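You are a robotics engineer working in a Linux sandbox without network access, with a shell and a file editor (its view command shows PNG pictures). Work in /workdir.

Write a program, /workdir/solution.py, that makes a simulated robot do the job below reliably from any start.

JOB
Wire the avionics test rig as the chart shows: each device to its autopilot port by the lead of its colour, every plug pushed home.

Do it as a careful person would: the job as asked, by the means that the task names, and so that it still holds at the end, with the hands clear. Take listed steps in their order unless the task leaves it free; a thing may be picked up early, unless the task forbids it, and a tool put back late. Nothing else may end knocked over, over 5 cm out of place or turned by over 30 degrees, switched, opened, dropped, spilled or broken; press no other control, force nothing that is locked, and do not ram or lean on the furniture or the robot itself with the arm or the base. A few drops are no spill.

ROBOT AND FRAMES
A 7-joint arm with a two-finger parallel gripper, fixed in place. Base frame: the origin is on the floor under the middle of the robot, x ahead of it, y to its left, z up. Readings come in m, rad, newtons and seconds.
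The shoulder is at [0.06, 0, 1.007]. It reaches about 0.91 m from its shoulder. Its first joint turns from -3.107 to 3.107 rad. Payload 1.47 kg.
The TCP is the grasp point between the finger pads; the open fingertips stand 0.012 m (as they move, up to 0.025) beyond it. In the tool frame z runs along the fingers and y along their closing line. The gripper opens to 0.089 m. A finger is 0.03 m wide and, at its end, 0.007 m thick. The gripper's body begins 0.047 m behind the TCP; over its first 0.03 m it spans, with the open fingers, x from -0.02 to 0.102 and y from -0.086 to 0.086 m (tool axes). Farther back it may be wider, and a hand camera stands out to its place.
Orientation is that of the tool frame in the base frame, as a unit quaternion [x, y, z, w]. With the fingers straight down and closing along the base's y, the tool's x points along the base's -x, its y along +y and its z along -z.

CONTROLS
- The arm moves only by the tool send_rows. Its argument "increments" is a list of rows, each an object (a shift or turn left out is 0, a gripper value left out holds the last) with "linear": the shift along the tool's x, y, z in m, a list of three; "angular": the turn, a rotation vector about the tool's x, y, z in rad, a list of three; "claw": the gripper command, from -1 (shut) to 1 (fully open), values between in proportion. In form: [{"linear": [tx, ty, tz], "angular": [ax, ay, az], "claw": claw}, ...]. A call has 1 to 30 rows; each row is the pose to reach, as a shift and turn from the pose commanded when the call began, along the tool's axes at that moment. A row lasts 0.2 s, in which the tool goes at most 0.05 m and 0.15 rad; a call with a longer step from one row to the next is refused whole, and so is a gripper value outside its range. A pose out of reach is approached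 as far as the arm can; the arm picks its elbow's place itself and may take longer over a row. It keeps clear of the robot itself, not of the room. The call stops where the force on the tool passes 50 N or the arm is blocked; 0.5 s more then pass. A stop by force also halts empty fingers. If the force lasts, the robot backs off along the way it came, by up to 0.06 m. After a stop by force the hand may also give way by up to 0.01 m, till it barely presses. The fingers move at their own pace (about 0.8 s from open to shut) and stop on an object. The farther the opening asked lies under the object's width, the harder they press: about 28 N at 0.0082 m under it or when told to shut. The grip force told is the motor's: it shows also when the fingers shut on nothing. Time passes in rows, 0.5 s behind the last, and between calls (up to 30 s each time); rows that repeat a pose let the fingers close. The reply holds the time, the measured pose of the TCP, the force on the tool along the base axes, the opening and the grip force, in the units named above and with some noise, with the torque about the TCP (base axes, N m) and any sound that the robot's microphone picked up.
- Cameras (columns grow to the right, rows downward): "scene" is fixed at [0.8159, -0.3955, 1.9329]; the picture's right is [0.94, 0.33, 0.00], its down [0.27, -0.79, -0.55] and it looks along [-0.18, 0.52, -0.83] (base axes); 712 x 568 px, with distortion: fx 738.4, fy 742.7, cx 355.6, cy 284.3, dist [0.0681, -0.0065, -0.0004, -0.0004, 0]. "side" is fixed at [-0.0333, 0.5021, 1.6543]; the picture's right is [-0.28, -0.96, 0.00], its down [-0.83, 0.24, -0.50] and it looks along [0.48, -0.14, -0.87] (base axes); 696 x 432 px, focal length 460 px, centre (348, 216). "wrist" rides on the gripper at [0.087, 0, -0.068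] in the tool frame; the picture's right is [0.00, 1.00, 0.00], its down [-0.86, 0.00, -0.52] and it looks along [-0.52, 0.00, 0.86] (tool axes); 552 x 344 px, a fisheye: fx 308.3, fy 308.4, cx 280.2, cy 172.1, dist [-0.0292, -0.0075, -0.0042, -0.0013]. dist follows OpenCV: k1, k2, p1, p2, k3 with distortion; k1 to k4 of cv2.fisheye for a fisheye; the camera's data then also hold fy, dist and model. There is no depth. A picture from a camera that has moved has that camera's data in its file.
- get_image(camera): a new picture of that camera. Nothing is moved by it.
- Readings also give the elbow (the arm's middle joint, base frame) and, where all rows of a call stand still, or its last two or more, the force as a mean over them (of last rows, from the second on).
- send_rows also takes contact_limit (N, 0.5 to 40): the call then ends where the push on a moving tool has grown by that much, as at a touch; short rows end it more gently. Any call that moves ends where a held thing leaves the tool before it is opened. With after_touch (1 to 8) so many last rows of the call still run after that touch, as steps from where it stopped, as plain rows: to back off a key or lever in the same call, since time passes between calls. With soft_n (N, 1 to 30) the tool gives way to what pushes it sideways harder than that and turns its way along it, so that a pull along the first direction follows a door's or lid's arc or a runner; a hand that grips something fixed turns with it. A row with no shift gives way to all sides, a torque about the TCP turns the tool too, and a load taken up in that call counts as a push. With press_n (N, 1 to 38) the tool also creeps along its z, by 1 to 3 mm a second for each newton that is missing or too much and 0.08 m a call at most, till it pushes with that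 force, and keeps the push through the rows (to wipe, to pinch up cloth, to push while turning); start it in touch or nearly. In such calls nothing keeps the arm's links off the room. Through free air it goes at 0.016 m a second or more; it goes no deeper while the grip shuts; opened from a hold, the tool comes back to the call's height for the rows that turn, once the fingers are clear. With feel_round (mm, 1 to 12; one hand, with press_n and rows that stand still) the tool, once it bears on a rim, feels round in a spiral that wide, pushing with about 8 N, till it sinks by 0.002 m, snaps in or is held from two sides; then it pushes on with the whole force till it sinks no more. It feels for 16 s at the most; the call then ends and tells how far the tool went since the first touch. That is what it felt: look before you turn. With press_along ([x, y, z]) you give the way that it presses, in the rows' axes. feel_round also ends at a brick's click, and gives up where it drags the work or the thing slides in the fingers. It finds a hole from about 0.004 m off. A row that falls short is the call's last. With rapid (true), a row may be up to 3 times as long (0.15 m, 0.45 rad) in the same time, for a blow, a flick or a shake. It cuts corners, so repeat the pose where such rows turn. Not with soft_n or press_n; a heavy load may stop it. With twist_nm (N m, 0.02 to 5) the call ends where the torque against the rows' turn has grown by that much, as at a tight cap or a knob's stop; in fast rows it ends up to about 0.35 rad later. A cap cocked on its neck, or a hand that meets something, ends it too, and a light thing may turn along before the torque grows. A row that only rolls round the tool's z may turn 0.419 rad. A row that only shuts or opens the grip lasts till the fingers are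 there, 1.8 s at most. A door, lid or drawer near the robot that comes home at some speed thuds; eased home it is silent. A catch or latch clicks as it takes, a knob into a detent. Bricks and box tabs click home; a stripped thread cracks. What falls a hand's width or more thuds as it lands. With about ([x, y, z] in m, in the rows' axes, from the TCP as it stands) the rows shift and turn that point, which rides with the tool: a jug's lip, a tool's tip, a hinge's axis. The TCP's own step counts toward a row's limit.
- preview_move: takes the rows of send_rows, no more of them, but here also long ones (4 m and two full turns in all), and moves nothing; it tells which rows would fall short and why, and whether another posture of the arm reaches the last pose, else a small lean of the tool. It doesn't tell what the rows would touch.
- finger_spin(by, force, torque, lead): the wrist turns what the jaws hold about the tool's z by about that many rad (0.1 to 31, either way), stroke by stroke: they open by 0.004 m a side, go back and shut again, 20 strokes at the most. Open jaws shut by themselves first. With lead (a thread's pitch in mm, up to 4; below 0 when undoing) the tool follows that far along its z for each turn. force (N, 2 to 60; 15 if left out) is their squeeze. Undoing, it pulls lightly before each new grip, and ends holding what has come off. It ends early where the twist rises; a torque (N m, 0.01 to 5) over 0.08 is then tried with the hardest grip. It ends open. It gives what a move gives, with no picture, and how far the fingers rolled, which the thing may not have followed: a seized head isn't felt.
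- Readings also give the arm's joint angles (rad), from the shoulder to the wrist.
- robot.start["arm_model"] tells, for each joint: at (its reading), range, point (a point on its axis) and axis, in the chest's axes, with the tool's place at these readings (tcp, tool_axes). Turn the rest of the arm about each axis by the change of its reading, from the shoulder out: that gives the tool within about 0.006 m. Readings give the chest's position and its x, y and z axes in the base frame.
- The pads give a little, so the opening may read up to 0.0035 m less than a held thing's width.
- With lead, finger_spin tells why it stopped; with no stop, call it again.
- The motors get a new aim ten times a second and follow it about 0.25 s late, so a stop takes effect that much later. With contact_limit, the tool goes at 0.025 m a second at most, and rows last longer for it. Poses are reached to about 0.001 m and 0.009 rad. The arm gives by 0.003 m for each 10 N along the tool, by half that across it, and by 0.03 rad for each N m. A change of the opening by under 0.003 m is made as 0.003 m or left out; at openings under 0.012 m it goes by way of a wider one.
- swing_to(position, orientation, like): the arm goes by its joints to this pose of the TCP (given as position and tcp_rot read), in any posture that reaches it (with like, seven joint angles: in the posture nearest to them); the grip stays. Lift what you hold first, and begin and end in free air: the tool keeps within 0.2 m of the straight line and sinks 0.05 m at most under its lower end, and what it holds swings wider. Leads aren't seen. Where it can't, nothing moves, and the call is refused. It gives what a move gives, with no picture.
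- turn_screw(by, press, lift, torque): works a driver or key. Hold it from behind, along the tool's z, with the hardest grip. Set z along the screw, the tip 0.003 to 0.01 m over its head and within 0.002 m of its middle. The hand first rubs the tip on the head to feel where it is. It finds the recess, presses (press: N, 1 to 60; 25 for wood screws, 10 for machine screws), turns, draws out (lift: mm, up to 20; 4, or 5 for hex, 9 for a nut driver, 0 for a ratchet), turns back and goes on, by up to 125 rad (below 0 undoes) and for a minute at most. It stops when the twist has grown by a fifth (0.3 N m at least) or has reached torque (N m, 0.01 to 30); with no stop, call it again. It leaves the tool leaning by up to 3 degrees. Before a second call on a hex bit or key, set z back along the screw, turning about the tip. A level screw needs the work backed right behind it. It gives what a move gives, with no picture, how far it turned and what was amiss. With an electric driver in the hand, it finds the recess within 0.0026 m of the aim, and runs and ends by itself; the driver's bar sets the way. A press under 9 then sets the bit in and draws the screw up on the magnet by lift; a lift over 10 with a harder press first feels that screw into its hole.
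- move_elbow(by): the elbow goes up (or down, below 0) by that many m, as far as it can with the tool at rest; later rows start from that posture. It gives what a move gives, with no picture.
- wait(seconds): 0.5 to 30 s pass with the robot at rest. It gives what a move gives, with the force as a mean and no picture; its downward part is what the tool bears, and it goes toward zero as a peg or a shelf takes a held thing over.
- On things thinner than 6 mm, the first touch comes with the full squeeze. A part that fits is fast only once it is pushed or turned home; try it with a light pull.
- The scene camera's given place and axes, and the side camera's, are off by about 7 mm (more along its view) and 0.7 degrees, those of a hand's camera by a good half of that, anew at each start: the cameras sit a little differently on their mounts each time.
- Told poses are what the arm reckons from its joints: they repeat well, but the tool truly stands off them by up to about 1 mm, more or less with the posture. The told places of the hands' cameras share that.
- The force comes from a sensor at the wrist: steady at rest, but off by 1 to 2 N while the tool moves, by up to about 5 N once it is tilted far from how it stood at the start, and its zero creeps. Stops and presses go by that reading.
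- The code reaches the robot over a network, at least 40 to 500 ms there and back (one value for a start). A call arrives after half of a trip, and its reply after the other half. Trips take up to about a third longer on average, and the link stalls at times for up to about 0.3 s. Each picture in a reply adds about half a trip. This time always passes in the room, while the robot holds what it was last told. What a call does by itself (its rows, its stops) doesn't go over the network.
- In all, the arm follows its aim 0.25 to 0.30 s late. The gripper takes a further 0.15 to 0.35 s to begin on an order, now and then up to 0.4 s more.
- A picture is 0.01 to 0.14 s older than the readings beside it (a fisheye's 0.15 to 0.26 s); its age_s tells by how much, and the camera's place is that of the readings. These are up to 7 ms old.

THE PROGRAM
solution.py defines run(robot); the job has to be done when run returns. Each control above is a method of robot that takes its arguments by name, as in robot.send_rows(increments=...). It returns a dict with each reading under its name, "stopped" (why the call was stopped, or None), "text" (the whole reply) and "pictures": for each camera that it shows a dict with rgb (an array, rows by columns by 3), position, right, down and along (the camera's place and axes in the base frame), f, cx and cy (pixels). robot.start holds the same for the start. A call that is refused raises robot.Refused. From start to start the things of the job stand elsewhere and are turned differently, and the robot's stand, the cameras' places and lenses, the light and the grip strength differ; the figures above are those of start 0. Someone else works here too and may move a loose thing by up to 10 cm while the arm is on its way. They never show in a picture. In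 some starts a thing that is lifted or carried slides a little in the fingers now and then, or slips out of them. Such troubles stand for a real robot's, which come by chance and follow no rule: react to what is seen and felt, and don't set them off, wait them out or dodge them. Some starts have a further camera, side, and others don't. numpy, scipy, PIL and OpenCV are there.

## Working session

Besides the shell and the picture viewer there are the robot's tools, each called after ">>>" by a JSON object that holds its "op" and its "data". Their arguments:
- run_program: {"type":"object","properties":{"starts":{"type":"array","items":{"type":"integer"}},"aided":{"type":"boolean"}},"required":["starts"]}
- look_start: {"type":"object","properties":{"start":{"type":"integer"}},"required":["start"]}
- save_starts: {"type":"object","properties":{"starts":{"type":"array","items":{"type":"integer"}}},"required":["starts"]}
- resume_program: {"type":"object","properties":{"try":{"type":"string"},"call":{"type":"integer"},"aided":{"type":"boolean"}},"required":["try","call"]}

Start 0 reads:
time_s: 0.0
position: [0.4577, -0.0687, 1.0152]
tcp_rot: [0.0, 1.0, 0.0, -0.001]
wrist_force: [0.0, 0.0, 0.0]
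torque: [0.0, 0.0, 0.0]
gripper_width: 0.0888
finger_force: 0.0
joint angles: [-1.693, -0.869, 1.1, 2.101, 0.749, 1.545, 2.325]
elbow: [0.1319, 0.2011, 1.214]
chest position: [-0.0, -0.0001, 1.0071]
chest axes: [[1.0, 0.0, 0.0], [0.0, 1.0, 0.0], [0.0, 0.0, 1.0]]
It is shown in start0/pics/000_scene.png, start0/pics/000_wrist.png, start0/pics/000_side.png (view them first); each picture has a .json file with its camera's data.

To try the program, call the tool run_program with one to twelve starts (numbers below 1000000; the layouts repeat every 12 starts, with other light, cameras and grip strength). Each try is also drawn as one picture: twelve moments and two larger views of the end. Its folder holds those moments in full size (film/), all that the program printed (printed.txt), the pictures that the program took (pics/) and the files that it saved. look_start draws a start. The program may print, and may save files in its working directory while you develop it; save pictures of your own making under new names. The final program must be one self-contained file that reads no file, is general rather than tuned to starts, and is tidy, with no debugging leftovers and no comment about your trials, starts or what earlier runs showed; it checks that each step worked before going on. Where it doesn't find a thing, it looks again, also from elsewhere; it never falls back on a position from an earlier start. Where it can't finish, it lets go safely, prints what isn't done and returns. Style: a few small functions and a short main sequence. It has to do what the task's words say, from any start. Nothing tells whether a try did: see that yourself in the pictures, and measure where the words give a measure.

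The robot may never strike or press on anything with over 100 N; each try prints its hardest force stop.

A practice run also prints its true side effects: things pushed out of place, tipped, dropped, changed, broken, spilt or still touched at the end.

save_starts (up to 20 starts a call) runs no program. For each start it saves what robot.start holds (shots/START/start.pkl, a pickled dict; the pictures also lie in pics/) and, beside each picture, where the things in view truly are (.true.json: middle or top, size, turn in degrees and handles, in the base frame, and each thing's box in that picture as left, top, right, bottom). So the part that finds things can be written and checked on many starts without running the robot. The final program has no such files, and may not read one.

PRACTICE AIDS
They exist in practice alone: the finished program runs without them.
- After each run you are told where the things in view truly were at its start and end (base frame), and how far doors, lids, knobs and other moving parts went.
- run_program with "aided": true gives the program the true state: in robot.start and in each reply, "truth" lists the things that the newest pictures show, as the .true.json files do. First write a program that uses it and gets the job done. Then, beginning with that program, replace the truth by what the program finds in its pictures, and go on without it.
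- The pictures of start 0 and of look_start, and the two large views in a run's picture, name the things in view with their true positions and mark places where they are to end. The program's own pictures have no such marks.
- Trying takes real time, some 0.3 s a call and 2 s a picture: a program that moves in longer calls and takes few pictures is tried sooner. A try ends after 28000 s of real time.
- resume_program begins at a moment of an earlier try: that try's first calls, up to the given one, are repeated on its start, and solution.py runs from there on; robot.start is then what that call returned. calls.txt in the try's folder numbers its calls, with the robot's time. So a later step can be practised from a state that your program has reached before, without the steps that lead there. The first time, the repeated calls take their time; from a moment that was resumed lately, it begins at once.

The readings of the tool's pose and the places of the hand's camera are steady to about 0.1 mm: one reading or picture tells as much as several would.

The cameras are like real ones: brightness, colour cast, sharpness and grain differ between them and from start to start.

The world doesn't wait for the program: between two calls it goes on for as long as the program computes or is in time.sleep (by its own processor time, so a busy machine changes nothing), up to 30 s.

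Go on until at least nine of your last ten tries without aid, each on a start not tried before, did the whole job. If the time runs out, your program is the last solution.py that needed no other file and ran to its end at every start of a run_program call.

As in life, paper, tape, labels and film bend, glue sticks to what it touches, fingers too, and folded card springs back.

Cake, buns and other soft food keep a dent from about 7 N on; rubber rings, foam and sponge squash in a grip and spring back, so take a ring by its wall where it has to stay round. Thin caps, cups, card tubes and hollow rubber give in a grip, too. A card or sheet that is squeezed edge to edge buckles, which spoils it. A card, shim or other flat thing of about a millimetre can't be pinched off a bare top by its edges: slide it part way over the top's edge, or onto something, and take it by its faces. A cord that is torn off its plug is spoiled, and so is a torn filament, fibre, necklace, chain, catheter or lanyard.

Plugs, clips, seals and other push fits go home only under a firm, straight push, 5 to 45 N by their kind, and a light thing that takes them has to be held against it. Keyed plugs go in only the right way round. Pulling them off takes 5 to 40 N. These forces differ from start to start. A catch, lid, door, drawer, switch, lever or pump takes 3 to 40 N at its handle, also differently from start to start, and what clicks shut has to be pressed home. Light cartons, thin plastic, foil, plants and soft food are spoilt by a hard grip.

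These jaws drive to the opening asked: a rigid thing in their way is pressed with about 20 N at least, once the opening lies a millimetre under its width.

```bash
cd /workdir; ls -laR . | head -50; cat start0/pics/*.json; nproc; free -g; python3 -V; pip list 2>/dev/null
```

```text
.:
total 16
drwxr-xr-x  4 agent agent 4096 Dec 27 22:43 .
drwxr-xr-x 22 root  root  4096 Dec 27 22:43 ..
drwxr-xr-x  2 agent agent 4096 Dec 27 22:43 pics
drwxr-xr-x  3 agent agent 4096 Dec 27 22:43 start0

./pics:
total 8
drwxr-xr-x 2 agent agent 4096 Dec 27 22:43 .
drwxr-xr-x 4 agent agent 4096 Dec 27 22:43 ..

./start0:
total 12
drwxr-xr-x 3 agent agent 4096 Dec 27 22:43 .
drwxr-xr-x 4 agent agent 4096 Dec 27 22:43 ..
drwxr-xr-x 2 agent agent 4096 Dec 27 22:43 pics

./start0/pics:
total 1388
drwxr-xr-x 2 agent agent   4096 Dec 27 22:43 .
drwxr-xr-x 3 agent agent   4096 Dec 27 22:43 ..
-rw-r--r-- 1 agent agent    276 Jan  1  1970 000_scene.json
-rw-r--r-- 1 agent agent 621898 Jan  1  1970 000_scene.png
-rw-r--r-- 1 agent agent    200 Jan  1  1970 000_side.json
-rw-r--r-- 1 agent agent 459875 Jan  1  1970 000_side.png
-rw-r--r-- 1 agent agent    277 Jan  1  1970 000_wrist.json
-rw-r--r-- 1 agent agent 312774 Jan  1  1970 000_wrist.png
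{"position": [0.8159, -0.3955, 1.9329], "right": [0.9443, 0.329, 0.0], "down": [0.2742, -0.7869, -0.5528], "along": [-0.1819, 0.522, -0.8333], "f": 738.4, "cx": 355.6, "cy": 284.3, "fy": 742.7, "dist": [0.0681, -0.0065, -0.0004, -0.0004, 0], "model": "radial", "age_s": 0.076}{"position": [-0.0333, 0.5021, 1.6543], "right": [-0.2785, -0.9604, 0.0], "down": [-0.8314, 0.2411, -0.5006], "along": [0.4808, -0.1394, -0.8657], "f": 460.3, "cx": 348.0, "cy": 216.0, "age_s": 0.075}{"position": [0.3709, -0.0677, 1.0833], "right": [0.0004, 1.0, -0.0002], "down": [0.8565, -0.0002, 0.5161], "along": [0.5161, -0.0004, -0.8565], "f": 308.3, "cx": 280.2, "cy": 172.1, "fy": 308.4, "dist": [-0.0292, -0.0075, -0.0042, -0.0013], "model": "fisheye", "age_s": 0.209}2
               total        used        free      shared  buff/cache   available
Mem:               3           0           3           0           0           3
Swap:              0           0           0
Python 3.13.15
```

View /workdir/start0/pics/000_scene.png

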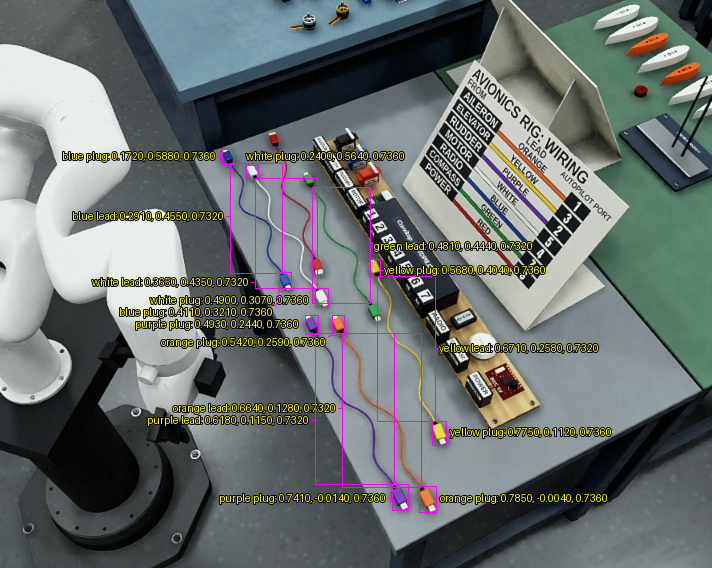

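View /workdir/start0/pics/000_wrist.png

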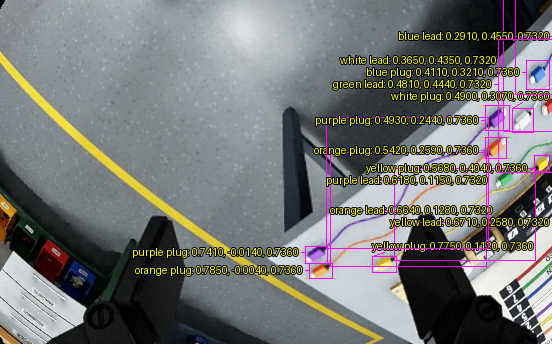

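View /workdir/start0/pics/000_side.png

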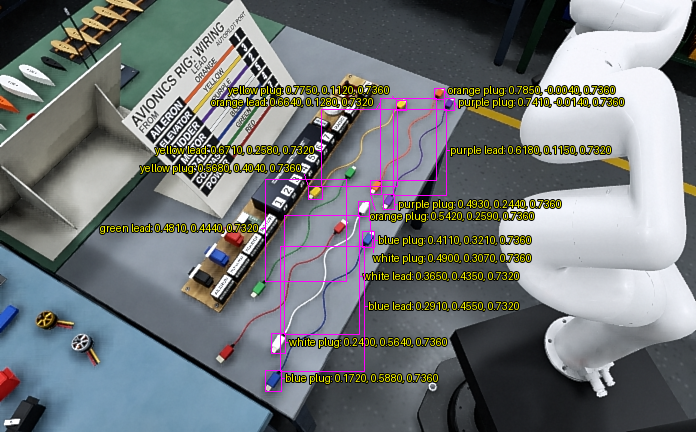

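>>> {"op": "save_starts", "data": {"starts": [0,1,2,3,4,5,6,7,8,9,10,11,12,13,14,15,16,17,18,19]}}

```text
shots/0: start.pkl, pics/000_scene.true.json, pics/000_wrist.true.json, pics/000_side.true.json
shots/1: start.pkl, pics/000_scene.true.json, pics/000_wrist.true.json, pics/000_side.true.json
shots/2: start.pkl, pics/000_scene.true.json, pics/000_wrist.true.json, pics/000_side.true.json
shots/3: start.pkl, pics/000_scene.true.json, pics/000_wrist.true.json, pics/000_side.true.json
shots/4: start.pkl, pics/000_scene.true.json, pics/000_wrist.true.json, pics/000_side.true.json
shots/5: start.pkl, pics/000_scene.true.json, pics/000_wrist.true.json, pics/000_side.true.json
shots/6: start.pkl, pics/000_scene.true.json, pics/000_wrist.true.json, pics/000_side.true.json
shots/7: start.pkl, pics/000_scene.true.json, pics/000_wrist.true.json, pics/000_side.true.json
shots/8: start.pkl, pics/000_scene.true.json, pics/000_wrist.true.json, pics/000_side.true.json
shots/9: start.pkl, pics/000_scene.true.json, pics/000_wrist.true.json, pics/000_side.true.json
shots/10: start.pkl, pics/000_scene.true.json, pics/000_wrist.true.json, pics/000_side.true.json
shots/11: start.pkl, pics/000_scene.true.json, pics/000_wrist.true.json, pics/000_side.true.json
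shots/12: start.pkl, pics/000_scene.true.json, pics/000_wrist.true.json, pics/000_side.true.json
shots/13: start.pkl, pics/000_scene.true.json, pics/000_wrist.true.json, pics/000_side.true.json
shots/14: start.pkl, pics/000_scene.true.json, pics/000_wrist.true.json, pics/000_side.true.json
shots/15: start.pkl, pics/000_scene.true.json, pics/000_wrist.true.json, pics/000_side.true.json
shots/16: start.pkl, pics/000_scene.true.json, pics/000_wrist.true.json, pics/000_side.true.json
shots/17: start.pkl, pics/000_scene.true.json, pics/000_wrist.true.json, pics/000_side.true.json
shots/18: start.pkl, pics/000_scene.true.json, pics/000_wrist.true.json, pics/000_side.true.json
shots/19: start.pkl, pics/000_scene.true.json, pics/000_wrist.true.json, pics/000_side.true.json
```

```bash
cd /workdir; ls -R shots | head -40; python3 -c "
import numpy, scipy, PIL, cv2; print(numpy.__version__, scipy.__version__, PIL.__version__, cv2.__version__)"; python3 -m pip list 2>/dev/null; fc-list | head; which gcc g++ cc; ls /usr/share/fonts -R | head
```

```text
shots:
0
1
10
11
12
13
14
15
16
17
18
19
2
3
4
5
6
7
8
9

shots/0:
pics
start.pkl

shots/0/pics:
000_scene.json
000_scene.png
000_scene.true.json
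000_side.json
000_side.png
000_side.true.json
000_wrist.json
000_wrist.png
000_wrist.true.json

shots/1:
pics
start.pkl
2.3.5 1.16.1 12.3.0 4.12.0bash: fc-list: command not found
which: no gcc in (/usr/local/sbin:/usr/local/bin:/usr/sbin:/usr/bin:/sbin:/bin)
which: no g++ in (/usr/local/sbin:/usr/local/bin:/usr/sbin:/usr/bin:/sbin:/bin)
which: no cc in (/usr/local/sbin:/usr/local/bin:/usr/sbin:/usr/bin:/sbin:/bin)
ls: cannot access '/usr/share/fonts': No such file or directory
```

```bash
cd /workdir; python3 -c "
import pickle, json
s=pickle.load(open('shots/0/start.pkl','rb'))
for k,v in s.items():
    if k=='pictures':
        for c,p in v.items(): print(c,{a:(b if a!='rgb' else b.shape) for a,b in p.items()})
    else: print(k, v)
"; cat shots/0/pics/000_scene.true.json; echo; cat shots/0/pics/000_side.true.json; python3 -c "
import importlib.metadata as m
print([d.name for d in m.distributions()])"
```

```text
stopped None
text time_s: 0.0
position: [0.4577, -0.0687, 1.0152]
tcp_rot: [0.0, 1.0, 0.0, -0.001]
wrist_force: [0.0, 0.0, 0.0]
torque: [0.0, 0.0, 0.0]
gripper_width: 0.0888
finger_force: 0.0
joint angles: [-1.693, -0.869, 1.1, 2.101, 0.749, 1.545, 2.325]
elbow: [0.1319, 0.2011, 1.214]
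chest position: [-0.0, -0.0001, 1.0071]
chest axes: [[1.0, 0.0, 0.0], [0.0, 1.0, 0.0], [0.0, 0.0, 1.0]]
time_s 0.0
position [0.4577, -0.0687, 1.0152]
tcp_rot [0.0, 1.0, 0.0, -0.001]
wrist_force [0.0, 0.0, 0.0]
torque [0.0, 0.0, 0.0]
gripper_width 0.0888
finger_force 0.0
joint angles [-1.693, -0.869, 1.1, 2.101, 0.749, 1.545, 2.325]
elbow [0.1319, 0.2011, 1.214]
chest position [-0.0, -0.0001, 1.0071]
chest axes [[1.0, 0.0, 0.0], [0.0, 1.0, 0.0], [0.0, 0.0, 1.0]]
scene {'position': array([ 0.8159, -0.3955,  1.9329]), 'right': array([0.9443, 0.329 , 0.    ]), 'down': array([ 0.2742, -0.7869, -0.5528]), 'along': array([-0.1819,  0.522 , -0.8333]), 'f': 738.4, 'cx': 355.6, 'cy': 284.3, 'fy': 742.7, 'dist': array([ 0.0681, -0.0065, -0.0004, -0.0004,  0.    ]), 'model': 'radial', 'age_s': 0.076, 'rgb': (568, 712, 3)}
wrist {'position': array([ 0.3709, -0.0677,  1.0833]), 'right': array([ 4.e-04,  1.e+00, -2.e-04]), 'down': array([ 8.565e-01, -2.000e-04,  5.161e-01]), 'along': array([ 5.161e-01, -4.000e-04, -8.565e-01]), 'f': 308.3, 'cx': 280.2, 'cy': 172.1, 'fy': 308.4, 'dist': array([-0.0292, -0.0075, -0.0042, -0.0013]), 'model': 'fisheye', 'age_s': 0.209, 'rgb': (344, 552, 3)}
side {'position': array([-0.0333,  0.5021,  1.6543]), 'right': array([-0.2785, -0.9604,  0.    ]), 'down': array([-0.8314,  0.2411, -0.5006]), 'along': array([ 0.4808, -0.1394, -0.8657]), 'f': 460.3, 'cx': 348.0, 'cy': 216.0, 'age_s': 0.075, 'rgb': (432, 696, 3)}
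arm_model {'at': [-1.69349, -0.869, 1.09886, 2.10068, 0.74787, 1.54531, 2.32548], 'range': [[-3.05433, 3.05433], [-2.02458, 2.05949], [-3.05433, 3.05433], [-0.05236, 3.15905], [-3.05433, 3.05433], [-1.65806, 3.10669], [-3.05433, 3.05433]], 'point': [[0.06, 0.0, 0.0], [0.06, 0.0, 0.0], [0.0874, 0.2221, 0.1891], [0.1319, 0.2011, 0.2074], [0.4059, -0.0134, 0.255], [0.4059, -0.0134, 0.255], [0.4578, -0.0687, 0.1579]], 'axis': [[0.0, 0.0, 1.0], [0.9925, -0.1224, 0.0], [0.0935, 0.758, 0.6455], [0.5215, 0.515, -0.6803], [0.6846, -0.7285, -0.0266], [0.7287, 0.6848, -0.0005], [-0.0011, 0.0005, -1.0]], 'slides': [False, False, False, False, False, False, False], 'tcp': [0.4576, -0.0687, 0.0081], 'tool_axes': [[-1.0, 0.0003, 0.0011], [0.0003, 1.0, 0.0005], [-0.0011, 0.0005, -1.0]]}
{"time_s": 0.0, "things": [{"name": "orange lead", "centre": [0.664, 0.128, 0.732], "corners": [[0.555, 0.244, 0.736], [0.771, 0.011, 0.736], [0.771, 0.011, 0.736], [0.555, 0.244, 0.736]], "top_z": 0.736, "box": [342, 333, 421, 487]}, {"name": "orange plug", "centre": [0.542, 0.259, 0.736], "size": [0.016, 0.013, 0.042], "yaw": 43.0, "tilt": 90, "foot_top_z": [0.73, 0.743], "box": [332, 315, 344, 335]}, {"name": "orange plug", "centre": [0.785, -0.004, 0.736], "size": [0.016, 0.013, 0.042], "yaw": -137.0, "tilt": 90, "foot_top_z": [0.73, 0.743], "box": [419, 486, 436, 512]}, {"name": "yellow lead", "centre": [0.671, 0.258, 0.732], "corners": [[0.763, 0.128, 0.736], [0.763, 0.128, 0.736], [0.579, 0.387, 0.736], [0.579, 0.387, 0.736]], "top_z": 0.736, "box": [377, 276, 435, 421]}, {"name": "yellow plug", "centre": [0.568, 0.404, 0.736], "size": [0.016, 0.013, 0.042], "yaw": 35.0, "tilt": 90, "foot_top_z": [0.73, 0.743], "box": [369, 259, 380, 277]}, {"name": "yellow plug", "centre": [0.775, 0.112, 0.736],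 "size": [0.016, 0.013, 0.042], "yaw": -145.0, "tilt": 90, "foot_top_z": [0.73, 0.743], "box": [432, 421, 446, 445]}, {"name": "purple lead", "centre": [0.618, 0.115, 0.732], "corners": [[0.507, 0.23, 0.736], [0.727, 0.0, 0.736], [0.727, 0.0, 0.736], [0.507, 0.23, 0.736]], "top_z": 0.736, "box": [315, 333, 394, 484]}, {"name": "purple plug", "centre": [0.493, 0.244, 0.736], "size": [0.016, 0.013, 0.042], "yaw": 44.0, "tilt": 90, "foot_top_z": [0.73, 0.743], "box": [305, 315, 318, 334]}, {"name": "purple plug", "centre": [0.741, -0.014, 0.736], "size": [0.016, 0.013, 0.042], "yaw": -136.0, "tilt": 90, "foot_top_z": [0.73, 0.743], "box": [392, 484, 408, 510]}, {"name": "white lead", "centre": [0.365, 0.435, 0.732], "corners": [[0.254, 0.549, 0.736], [0.476, 0.322, 0.736], [0.476, 0.322, 0.736], [0.254, 0.549, 0.736]], "top_z": 0.736, "box": [255, 178, 317, 288]}, {"name": "white plug", "centre": [0.24, 0.564, 0.736], "size": [0.016, 0.013, 0.042], "yaw": 44.0, "tilt": 90, "foot_top_z": [0.73, 0.743], "box": [246, 165, 258, 179]}, {"name": "white plug", "centre": [0.49, 0.307, 0.736], "size": [0.016, 0.013, 0.042], "yaw": -136.0, "tilt": 90, "foot_top_z": [0.73, 0.743], "box": [315, 288, 328, 307]}, {"name": "blue lead", "centre": [0.291, 0.455, 0.732], "corners": [[0.185, 0.573, 0.736], [0.397, 0.336, 0.736], [0.397, 0.336, 0.736], [0.185, 0.573, 0.736]], "top_z": 0.736, "box": [230, 163, 282, 273]}, {"name": "blue plug", "centre": [0.172, 0.588, 0.736], "size": [0.016, 0.013, 0.042], "yaw": 42.0, "tilt": 90, "foot_top_z": [0.73, 0.743], "box": [222, 149, 233, 164]}, {"name": "blue plug", "centre": [0.411, 0.321, 0.736], "size": [0.016, 0.013, 0.042], "yaw": -138.0, "tilt": 90, "foot_top_z": [0.73, 0.743], "box": [279, 272, 291, 291]}, {"name": "green lead", "centre": [0.481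, 0.444, 0.732], "corners": [[0.584, 0.323, 0.736], [0.584, 0.323, 0.736], [0.377, 0.564, 0.736], [0.377, 0.564, 0.736]], "top_z": 0.736, "box": [312, 187, 370, 303]}]}
{"time_s": 0.0, "things": [{"name": "orange lead", "centre": [0.664, 0.128, 0.732], "corners": [[0.555, 0.244, 0.736], [0.771, 0.011, 0.736], [0.771, 0.011, 0.736], [0.555, 0.244, 0.736]], "top_z": 0.736, "box": [380, 98, 436, 180]}, {"name": "orange plug", "centre": [0.542, 0.259, 0.736], "size": [0.016, 0.013, 0.042], "yaw": 43.0, "tilt": 90, "foot_top_z": [0.73, 0.743], "box": [370, 180, 381, 194]}, {"name": "orange plug", "centre": [0.785, -0.004, 0.736], "size": [0.016, 0.013, 0.042], "yaw": -137.0, "tilt": 90, "foot_top_z": [0.73, 0.743], "box": [434, 88, 444, 99]}, {"name": "yellow lead", "centre": [0.671, 0.258, 0.732], "corners": [[0.763, 0.128, 0.736], [0.763, 0.128, 0.736], [0.579, 0.387, 0.736], [0.579, 0.387, 0.736]], "top_z": 0.736, "box": [321, 109, 397, 186]}, {"name": "yellow plug", "centre": [0.568, 0.404, 0.736], "size": [0.016, 0.013, 0.042], "yaw": 35.0, "tilt": 90, "foot_top_z": [0.73, 0.743], "box": [308, 186, 322, 199]}, {"name": "yellow plug", "centre": [0.775, 0.112, 0.736], "size": [0.016, 0.013, 0.042], "yaw": -145.0, "tilt": 90, "foot_top_z": [0.73, 0.743], "box": [396, 100, 406, 110]}, {"name": "purple lead", "centre": [0.618, 0.115, 0.732], "corners": [[0.507, 0.23, 0.736], [0.727, 0.0, 0.736], [0.727, 0.0, 0.736], [0.507, 0.23, 0.736]], "top_z": 0.736, "box": [393, 109, 446, 195]}, {"name": "purple plug", "centre": [0.493, 0.244, 0.736], "size": [0.016, 0.013, 0.042], "yaw": 44.0, "tilt": 90, "foot_top_z": [0.73, 0.743], "box": [383, 194, 394, 209]}, {"name": "purple plug", "centre": [0.741, -0.014, 0.736], "size": [0.016, 0.013, 0.042], "yaw": -136.0, "tilt": 90, "foot_top_z":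 [0.73, 0.743], "box": [444, 98, 454, 110]}, {"name": "white lead", "centre": [0.365, 0.435, 0.732], "corners": [[0.254, 0.549, 0.736], [0.476, 0.322, 0.736], [0.476, 0.322, 0.736], [0.254, 0.549, 0.736]], "top_z": 0.736, "box": [284, 215, 359, 334]}, {"name": "white plug", "centre": [0.24, 0.564, 0.736], "size": [0.016, 0.013, 0.042], "yaw": 44.0, "tilt": 90, "foot_top_z": [0.73, 0.743], "box": [271, 333, 285, 353]}, {"name": "white plug", "centre": [0.49, 0.307, 0.736], "size": [0.016, 0.013, 0.042], "yaw": -136.0, "tilt": 90, "foot_top_z": [0.73, 0.743], "box": [358, 201, 369, 216]}, {"name": "blue lead", "centre": [0.291, 0.455, 0.732], "corners": [[0.185, 0.573, 0.736], [0.397, 0.336, 0.736], [0.397, 0.336, 0.736], [0.185, 0.573, 0.736]], "top_z": 0.736, "box": [280, 246, 364, 371]}, {"name": "blue plug", "centre": [0.172, 0.588, 0.736], "size": [0.016, 0.013, 0.042], "yaw": 42.0, "tilt": 90, "foot_top_z": [0.73, 0.743], "box": [265, 370, 281, 391]}, {"name": "blue plug", "centre": [0.411, 0.321, 0.736], "size": [0.016, 0.013, 0.042], "yaw": -138.0, "tilt": 90, "foot_top_z": [0.73, 0.743], "box": [362, 231, 374, 247]}, {"name": "green lead", "centre": [0.481, 0.444, 0.732], "corners": [[0.584, 0.323, 0.736], [0.584, 0.323, 0.736], [0.377, 0.564, 0.736], [0.377, 0.564, 0.736]], "top_z": 0.736, "box": [265, 179, 346, 281]}]}['opencv-python-headless', 'PyOpenGL', 'scipy', 'pillow', 'fsspec', 'numpy', 'absl-py', 'glfw', 'mujoco', 'etils', 'typing_extensions', 'importlib_resources', 'zipp']
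```

```bash
cd /workdir; mkdir -p tmp; python3 -c "
import pickle, json, cv2, numpy as np
for grp in range(2):
    ims=[]
    for i in range(grp*6,grp*6+6):
        s=pickle.load(open(f'shots/{i}/start.pkl','rb'))
        im=s['pictures']['scene']['rgb'][:,:,::-1]
        print(i, im.shape, s['position'], s['tcp_rot'], s.get('chest_position'), s['pictures']['scene']['position'], s['pictures']['scene']['f'],s['pictures']['wrist']['rgb'].shape,s['pictures']['wrist']['f'])
        c=np.zeros((600,760,3),np.uint8); h,w=min(600,im.shape[0]),min(760,im.shape[1]); c[:h,:w]=im[:h,:w]
        ims.append(c)
    cv2.imwrite(f'tmp/m{grp}.png',np.vstack([np.hstack(ims[:3]),np.hstack(ims[3:])]))
"
```

```text
0 (568, 712, 3) [0.4577, -0.0687, 1.0152] [0.0, 1.0, 0.0, -0.001] None [ 0.8159 -0.3955  1.9329] 738.4 (344, 552, 3) 308.3
1 (568, 712, 3) [0.4417, -0.139, 1.0164] [0.001, 1.0, 0.0, 0.0] None [ 0.888  -0.3867  1.5141] 533.5 (344, 552, 3) 308.3
2 (568, 712, 3) [0.4679, 0.0661, 1.0738] [0.0, 1.0, 0.0, 0.0] None [ 0.4472 -0.6452  1.6072] 462.5 (344, 552, 3) 308.3
3 (568, 712, 3) [0.4509, 0.108, 1.0191] [0.001, 1.0, 0.002, 0.001] None [ 0.2544 -0.7922  1.4515] 578.1 (344, 552, 3) 308.3
4 (568, 712, 3) [0.41, 0.2143, 1.0265] [-0.002, 1.0, 0.001, 0.0] None [ 0.1257 -0.7002  1.3564] 574.7 (344, 552, 3) 308.3
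5 (568, 712, 3) [0.4564, -0.0795, 1.048] [0.002, 1.0, 0.002, 0.001] None [0.1409 0.5809 1.6192] 578.2 (344, 552, 3) 308.3
6 (568, 712, 3) [0.3794, -0.2345, 1.0709] [0.0, 1.0, -0.001, 0.001] None [-0.407  -0.5008  1.4996] 573.7 (344, 552, 3) 308.3
7 (568, 712, 3) [0.2737, 0.3836, 1.0396] [0.0, 1.0, 0.0, 0.0] None [ 0.4418 -0.2847  1.6475] 596.2 (344, 552, 3) 308.3
8 (568, 712, 3) [0.4475, 0.2053, 1.0185] [-0.001, 1.0, 0.0, 0.0] None [ 0.1508 -0.7612  1.3809] 584.1 (344, 552, 3) 308.3
9 (568, 712, 3) [0.387, 0.0583, 1.0913] [0.0, 1.0, -0.001, 0.0] None [ 0.2276 -0.5273  1.645 ] 529.6 (344, 552, 3) 308.3
10 (568, 712, 3) [0.2859, -0.2976, 1.0597] [0.0, 1.0, 0.0, -0.001] None [-0.4124 -0.2539  1.4654] 602.5 (344, 552, 3) 308.3
11 (568, 712, 3) [0.4572, -0.0732, 1.0724] [-0.002, 1.0, 0.0, 0.0] None [0.2991 0.5296 1.6092] 588.6 (344, 552, 3) 308.3
```

View /workdir/tmp/m0.png

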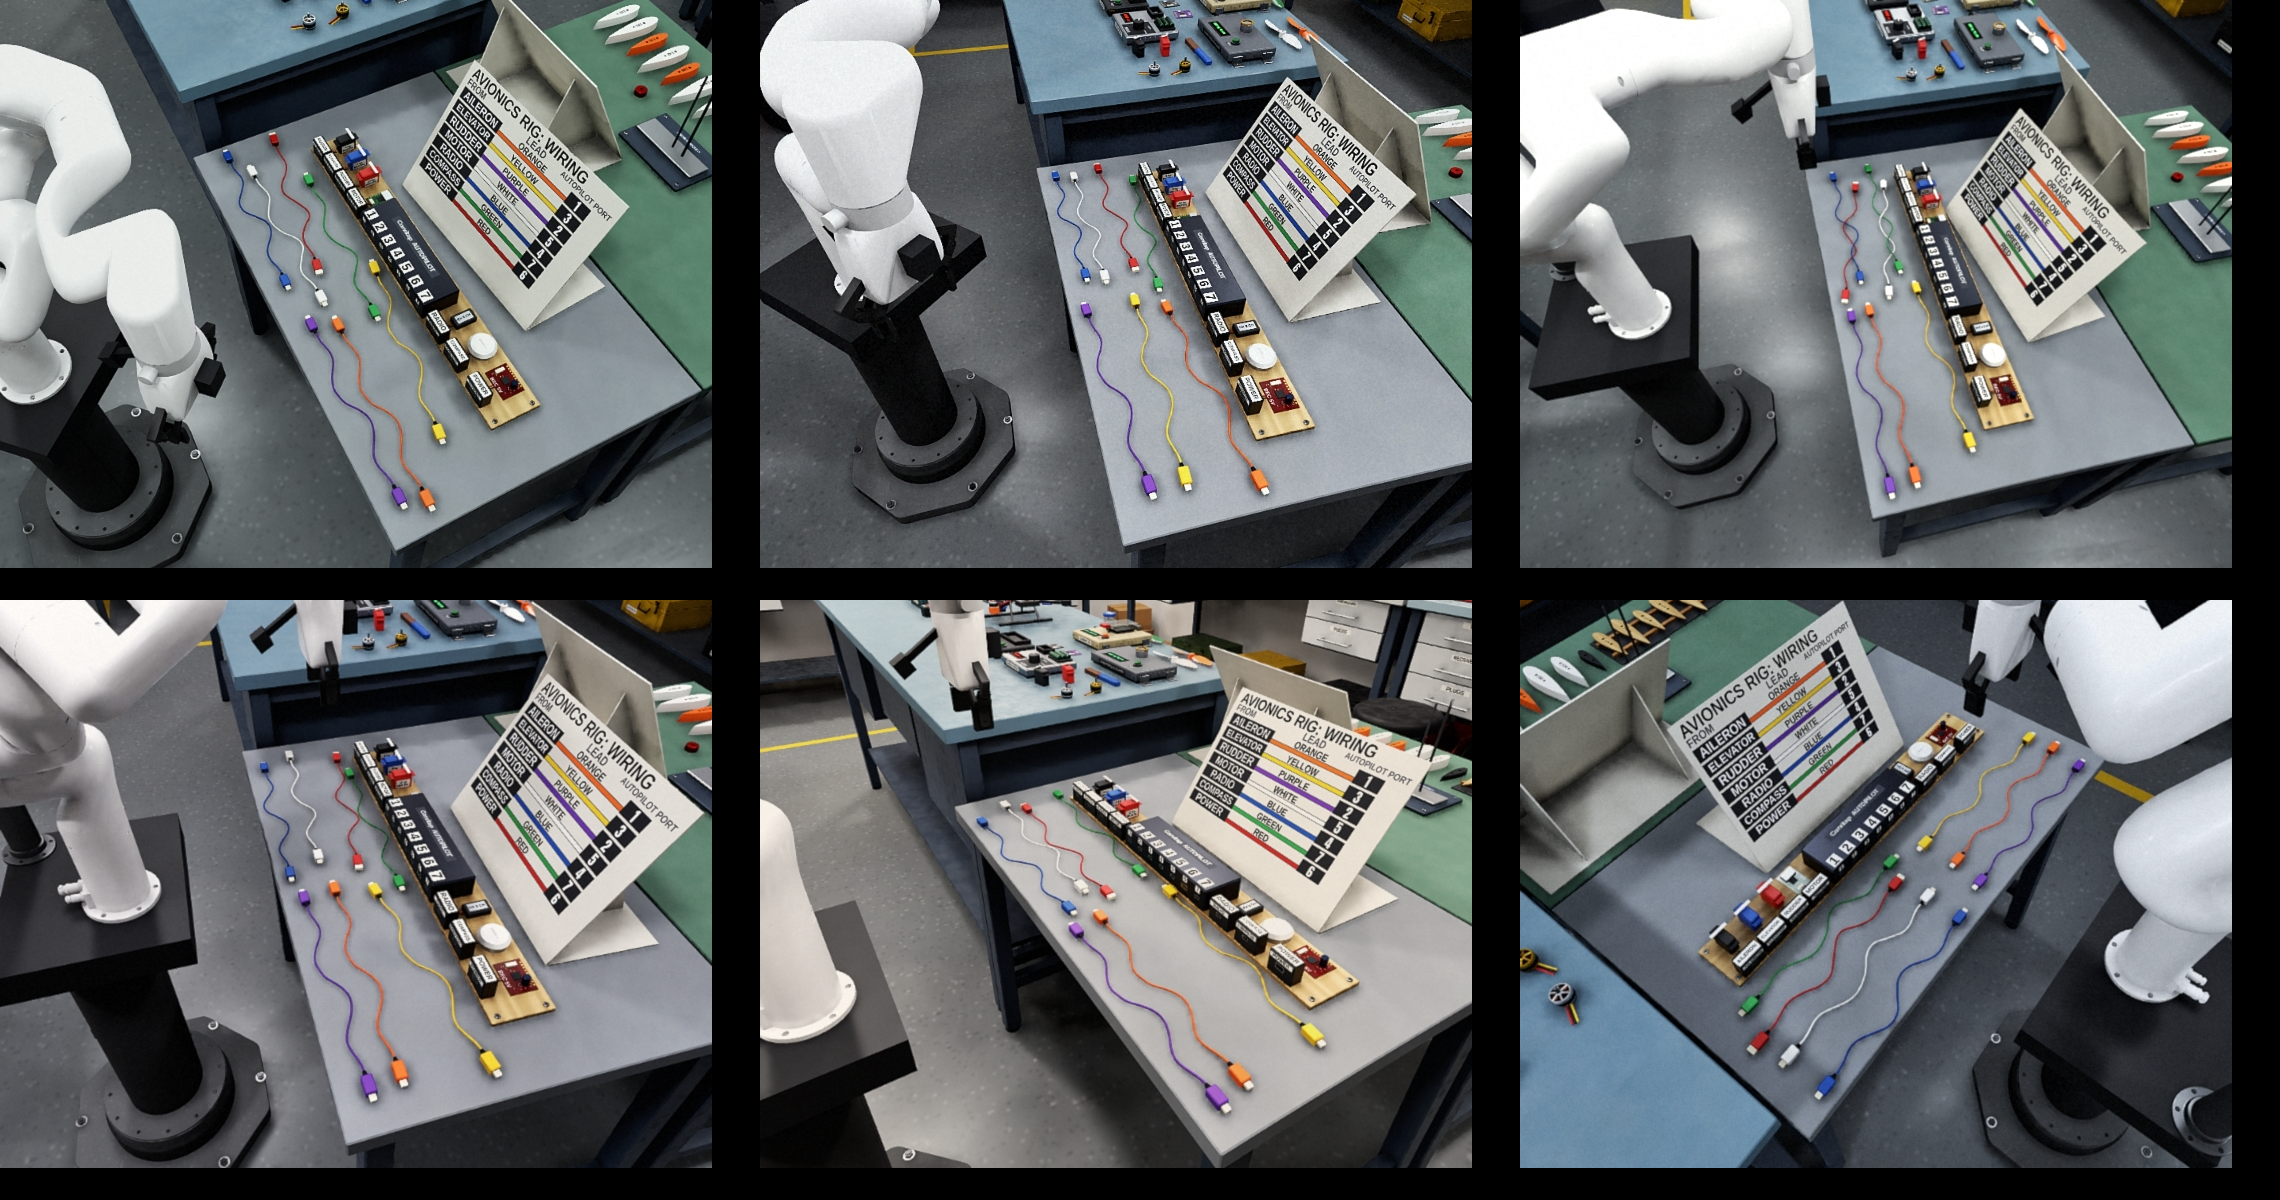

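View /workdir/tmp/m1.png

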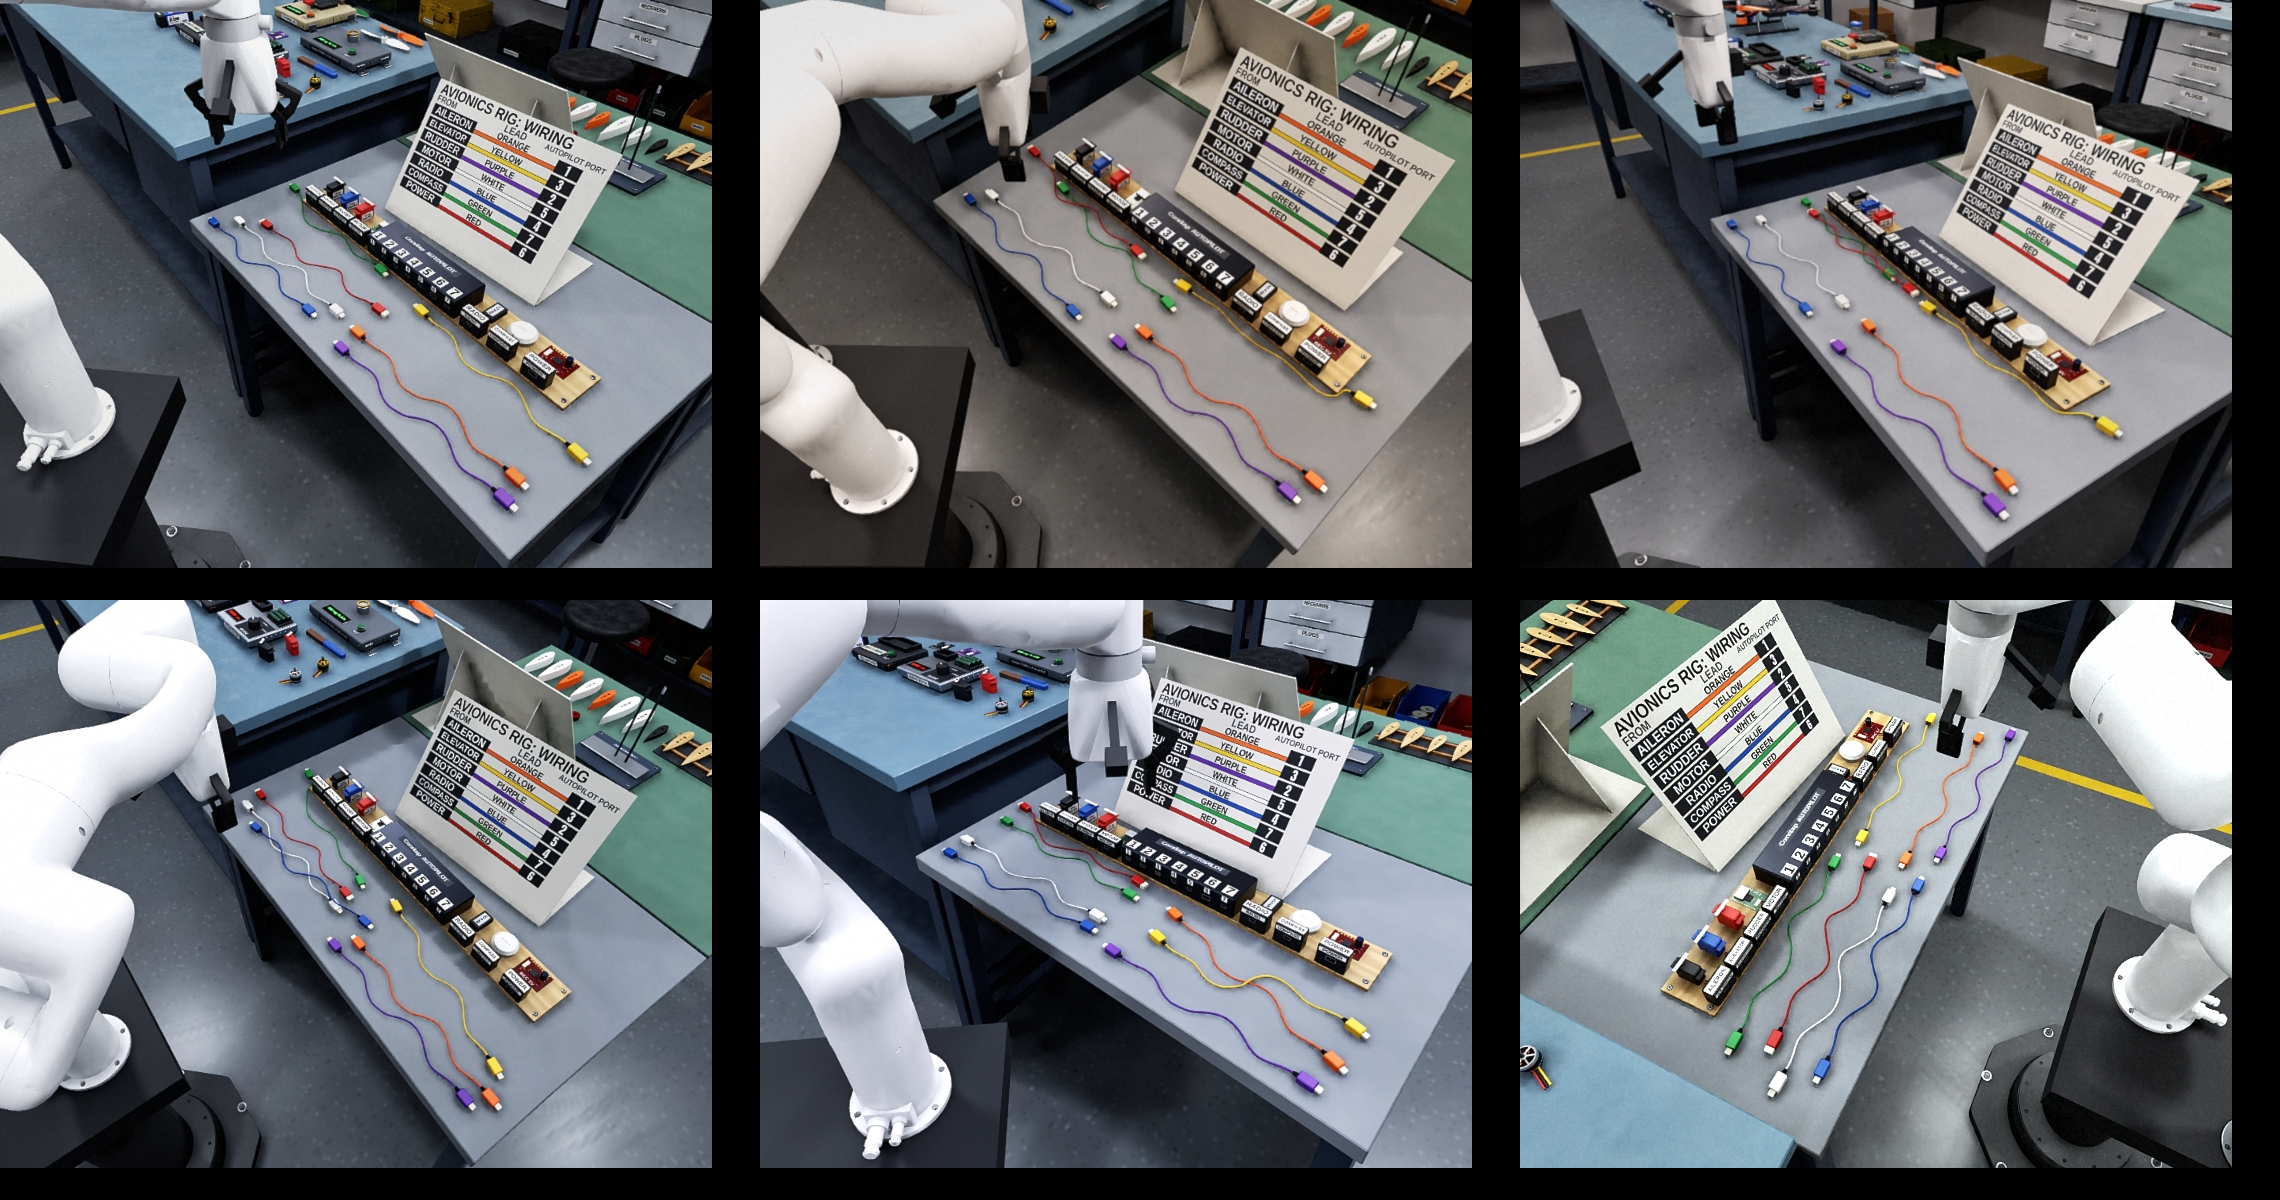

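```bash
cd /workdir; python3 -c "
import pickle, json, cv2, numpy as np, glob
for i in range(13):
    seen={}
    for f in glob.glob(f'shots/{i}/pics/*.true.json'):
        for t in json.load(open(f))['things']:
            seen[(t['name'],tuple(t['centre']))]=t
    print('---',i)
    for k in sorted(seen):
        t=seen[k]
        if 'lead' in t['name']: continue
        print(t['name'],t['centre'],t.get('yaw'),t.get('tilt'),t.get('size') if 'plug' not in t['name'] else '')
"
```

```text
--- 0
blue plug [0.172, 0.588, 0.736] 42.0 90 
blue plug [0.411, 0.321, 0.736] -138.0 90 
orange plug [0.542, 0.259, 0.736] 43.0 90 
orange plug [0.785, -0.004, 0.736] -137.0 90 
purple plug [0.493, 0.244, 0.736] 44.0 90 
purple plug [0.741, -0.014, 0.736] -136.0 90 
white plug [0.24, 0.564, 0.736] 44.0 90 
white plug [0.49, 0.307, 0.736] -136.0 90 
yellow plug [0.568, 0.404, 0.736] 35.0 90 
yellow plug [0.775, 0.112, 0.736] -145.0 90 
--- 1
blue plug [0.166, 0.487, 0.736] 46.0 90 
blue plug [0.424, 0.238, 0.736] -134.0 90 
orange plug [0.61, 0.245, 0.736] 50.0 90 
orange plug [0.886, 0.016, 0.736] -130.0 90 
purple plug [0.48, 0.158, 0.736] 49.0 90 
purple plug [0.751, -0.077, 0.736] -131.0 90 
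white plug [0.208, 0.508, 0.736] 45.0 90 
white plug [0.461, 0.254, 0.736] -135.0 90 
yellow plug [0.549, 0.228, 0.736] 42.0 90 
yellow plug [0.79, -0.037, 0.736] -138.0 90 
--- 2
blue plug [0.544, 0.357, 0.736] 0.0 90 
blue plug [0.549, 0.001, 0.736] 178.0 90 
orange plug [0.552, -0.096, 0.736] 1.0 90 
orange plug [0.559, -0.455, 0.736] -179.0 90 
purple plug [0.509, -0.104, 0.736] 0.0 90 
purple plug [0.511, -0.462, 0.736] -180.0 90 
white plug [0.607, -0.056, 0.736] 169.0 90 
white plug [0.675, 0.296, 0.736] -11.0 90 
yellow plug [0.671, -0.059, 0.736] 1.0 90 
yellow plug [0.675, -0.418, 0.736] -179.0 90 
--- 3
blue plug [0.346, -0.017, 0.736] 178.0 90 
blue plug [0.358, 0.342, 0.736] -2.0 90 
orange plug [0.412, -0.436, 0.736] 180.0 90 
orange plug [0.414, -0.078, 0.736] 0.0 90 
purple plug [0.357, -0.085, 0.736] 2.0 90 
purple plug [0.367, -0.444, 0.736] -178.0 90 
white plug [0.406, 0.016, 0.736] 177.0 90 
white plug [0.422, 0.374, 0.736] -3.0 90 
yellow plug [0.481, -0.102, 0.736] 8.0 90 
yellow plug [0.532, -0.457, 0.736] -172.0 90 
--- 4
blue plug [0.446, 0.376, 0.736] 4.0 90 
blue plug [0.471, 0.018, 0.736] -176.0 90 
orange plug [0.502, -0.389, 0.736] 179.0 90 
orange plug [0.506, -0.031, 0.736] -1.0 90 
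purple plug [0.454, -0.041, 0.736] 1.0 90 
purple plug [0.458, -0.4, 0.736] -179.0 90 
white plug [0.516, 0.421, 0.736] 0.0 90 
white plug [0.519, 0.063, 0.736] -180.0 90 
yellow plug [0.628, -0.389, 0.736] 177.0 90 
yellow plug [0.649, -0.031, 0.736] -3.0 90 
--- 5
blue plug [0.345, 0.466, 0.736] 0.0 90 
blue plug [0.347, 0.108, 0.736] -180.0 90 
orange plug [0.419, 0.008, 0.736] 0.0 90 
orange plug [0.42, -0.351, 0.736] -180.0 90 
purple plug [0.354, -0.336, 0.736] 179.0 90 
purple plug [0.36, 0.022, 0.736] -1.0 90 
white plug [0.417, 0.107, 0.736] 180.0 90 
white plug [0.419, 0.466, 0.736] 0.0 90 
yellow plug [0.475, -0.344, 0.736] 178.0 90 
yellow plug [0.489, 0.014, 0.736] -2.0 90 
--- 6
blue plug [0.347, -0.313, 0.736] 137.0 90 
blue plug [0.593, -0.052, 0.736] -43.0 90 
orange plug [0.053, -0.669, 0.736] 136.0 90 
orange plug [0.302, -0.412, 0.736] -44.0 90 
purple plug [0.018, -0.651, 0.736] 137.0 90 
purple plug [0.261, -0.388, 0.736] -43.0 90 
white plug [0.353, -0.365, 0.736] 136.0 90 
white plug [0.603, -0.108, 0.736] -44.0 90 
yellow plug [0.104, -0.763, 0.736] 132.0 90 
yellow plug [0.371, -0.523, 0.736] -48.0 90 
--- 7
blue plug [0.107, 0.567, 0.736] 41.0 90 
blue plug [0.341, 0.295, 0.736] -139.0 90 
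orange plug [0.471, 0.253, 0.736] 45.0 90 
orange plug [0.726, 0.002, 0.736] -135.0 90 
purple plug [0.425, 0.233, 0.736] 46.0 90 
purple plug [0.684, -0.015, 0.736] -134.0 90 
white plug [0.151, 0.58, 0.736] 45.0 90 
white plug [0.403, 0.325, 0.736] -135.0 90 
yellow plug [0.544, 0.355, 0.736] 52.0 90 
yellow plug [0.828, 0.136, 0.736] -128.0 90 
--- 8
blue plug [0.498, 0.014, 0.736] 180.0 90 
blue plug [0.498, 0.372, 0.736] 0.0 90 
orange plug [0.552, -0.447, 0.736] 177.0 90 
orange plug [0.568, -0.089, 0.736] -3.0 90 
purple plug [0.497, -0.109, 0.736] 3.0 90 
purple plug [0.516, -0.467, 0.736] -177.0 90 
white plug [0.562, 0.356, 0.736] 0.0 90 
white plug [0.565, -0.002, 0.736] -180.0 90 
yellow plug [0.688, -0.102, 0.736] 8.0 90 
yellow plug [0.738, -0.457, 0.736] -172.0 90 
--- 9
blue plug [0.539, 0.295, 0.736] 8.0 90 
blue plug [0.59, -0.059, 0.736] -172.0 90 
orange plug [0.55, -0.093, 0.736] 1.0 90 
orange plug [0.556, -0.452, 0.736] -179.0 90 
purple plug [0.51, -0.069, 0.736] 2.0 90 
purple plug [0.521, -0.428, 0.736] -178.0 90 
white plug [0.558, 0.366, 0.736] 1.0 90 
white plug [0.564, 0.008, 0.736] -179.0 90 
yellow plug [0.597, -0.42, 0.736] 169.0 90 
yellow plug [0.666, -0.068, 0.736] -11.0 90 
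--- 10
blue plug [0.36, -0.257, 0.736] 138.0 90 
blue plug [0.6, 0.009, 0.736] -42.0 90 
orange plug [0.062, -0.585, 0.736] 119.0 90 
orange plug [0.377, -0.414, 0.736] -61.0 90 
purple plug [0.034, -0.539, 0.736] 132.0 90 
purple plug [0.298, -0.297, 0.736] -48.0 90 
white plug [0.387, -0.275, 0.736] 135.0 90 
white plug [0.64, -0.022, 0.736] -45.0 90 
yellow plug [0.114, -0.636, 0.736] 123.0 90 
yellow plug [0.323, -0.376, 0.736] -58.0 90 
--- 11
blue plug [0.472, 0.333, 0.736] 0.0 90 
blue plug [0.474, -0.025, 0.736] -180.0 90 
orange plug [0.509, -0.427, 0.736] 179.0 90 
orange plug [0.518, -0.069, 0.736] -1.0 90 
purple plug [0.452, -0.467, 0.736] 178.0 90 
purple plug [0.465, -0.109, 0.736] -2.0 90 
white plug [0.511, 0.019, 0.736] 179.0 90 
white plug [0.52, 0.377, 0.736] -1.0 90 
yellow plug [0.614, -0.079, 0.736] 2.0 90 
yellow plug [0.625, -0.438, 0.736] -178.0 90 
--- 12
blue plug [0.172, 0.588, 0.736] 42.0 90 
blue plug [0.411, 0.321, 0.736] -138.0 90 
orange plug [0.542, 0.259, 0.736] 43.0 90 
orange plug [0.785, -0.004, 0.736] -137.0 90 
purple plug [0.493, 0.244, 0.736] 44.0 90 
purple plug [0.741, -0.014, 0.736] -136.0 90 
white plug [0.24, 0.564, 0.736] 44.0 90 
white plug [0.49, 0.307, 0.736] -136.0 90 
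yellow plug [0.568, 0.404, 0.736] 35.0 90 
yellow plug [0.775, 0.112, 0.736] -145.0 90 
```

>>> {"op": "look_start", "data": {"start": 10}}

```text
time_s: 0.0
position: [0.2859, -0.2976, 1.0597]
tcp_rot: [0.0, 1.0, 0.0, -0.001]
wrist_force: [0.0, 0.0, 0.0]
torque: [0.0, 0.0, 0.0]
gripper_width: 0.0888
finger_force: 0.1
joint angles: [-0.918, -0.358, -0.002, 2.131, -0.002, 1.368, 2.222]
elbow: [0.028, 0.042, 1.2999]
chest position: [-0.0001, 0.0, 1.007]
chest axes: [[1.0, -0.0002, 0.0], [0.0002, 1.0, 0.0], [0.0, 0.0, 1.0]]
pictures: runs/002_start10/pics/000_scene.png, runs/002_start10/pics/000_wrist.png, runs/002_start10/pics/000_side.png
```

View /workdir/runs/002_start10/pics/000_scene.png

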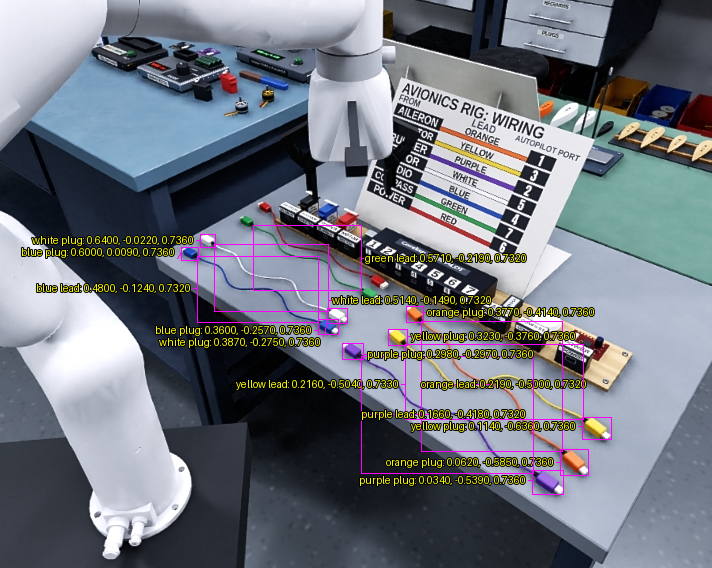

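```bash
cd /workdir; python3 -c "
import pickle, cv2
s=pickle.load(open('shots/10/start.pkl','rb'))
im=s['pictures']['scene']['rgb'][:,:,::-1]
cv2.imwrite('tmp/a.png',cv2.resize(im[150:540,150:700],None,fx=3,fy=3,interpolation=cv2.INTER_CUBIC))
"
```

```text
(no output)
```

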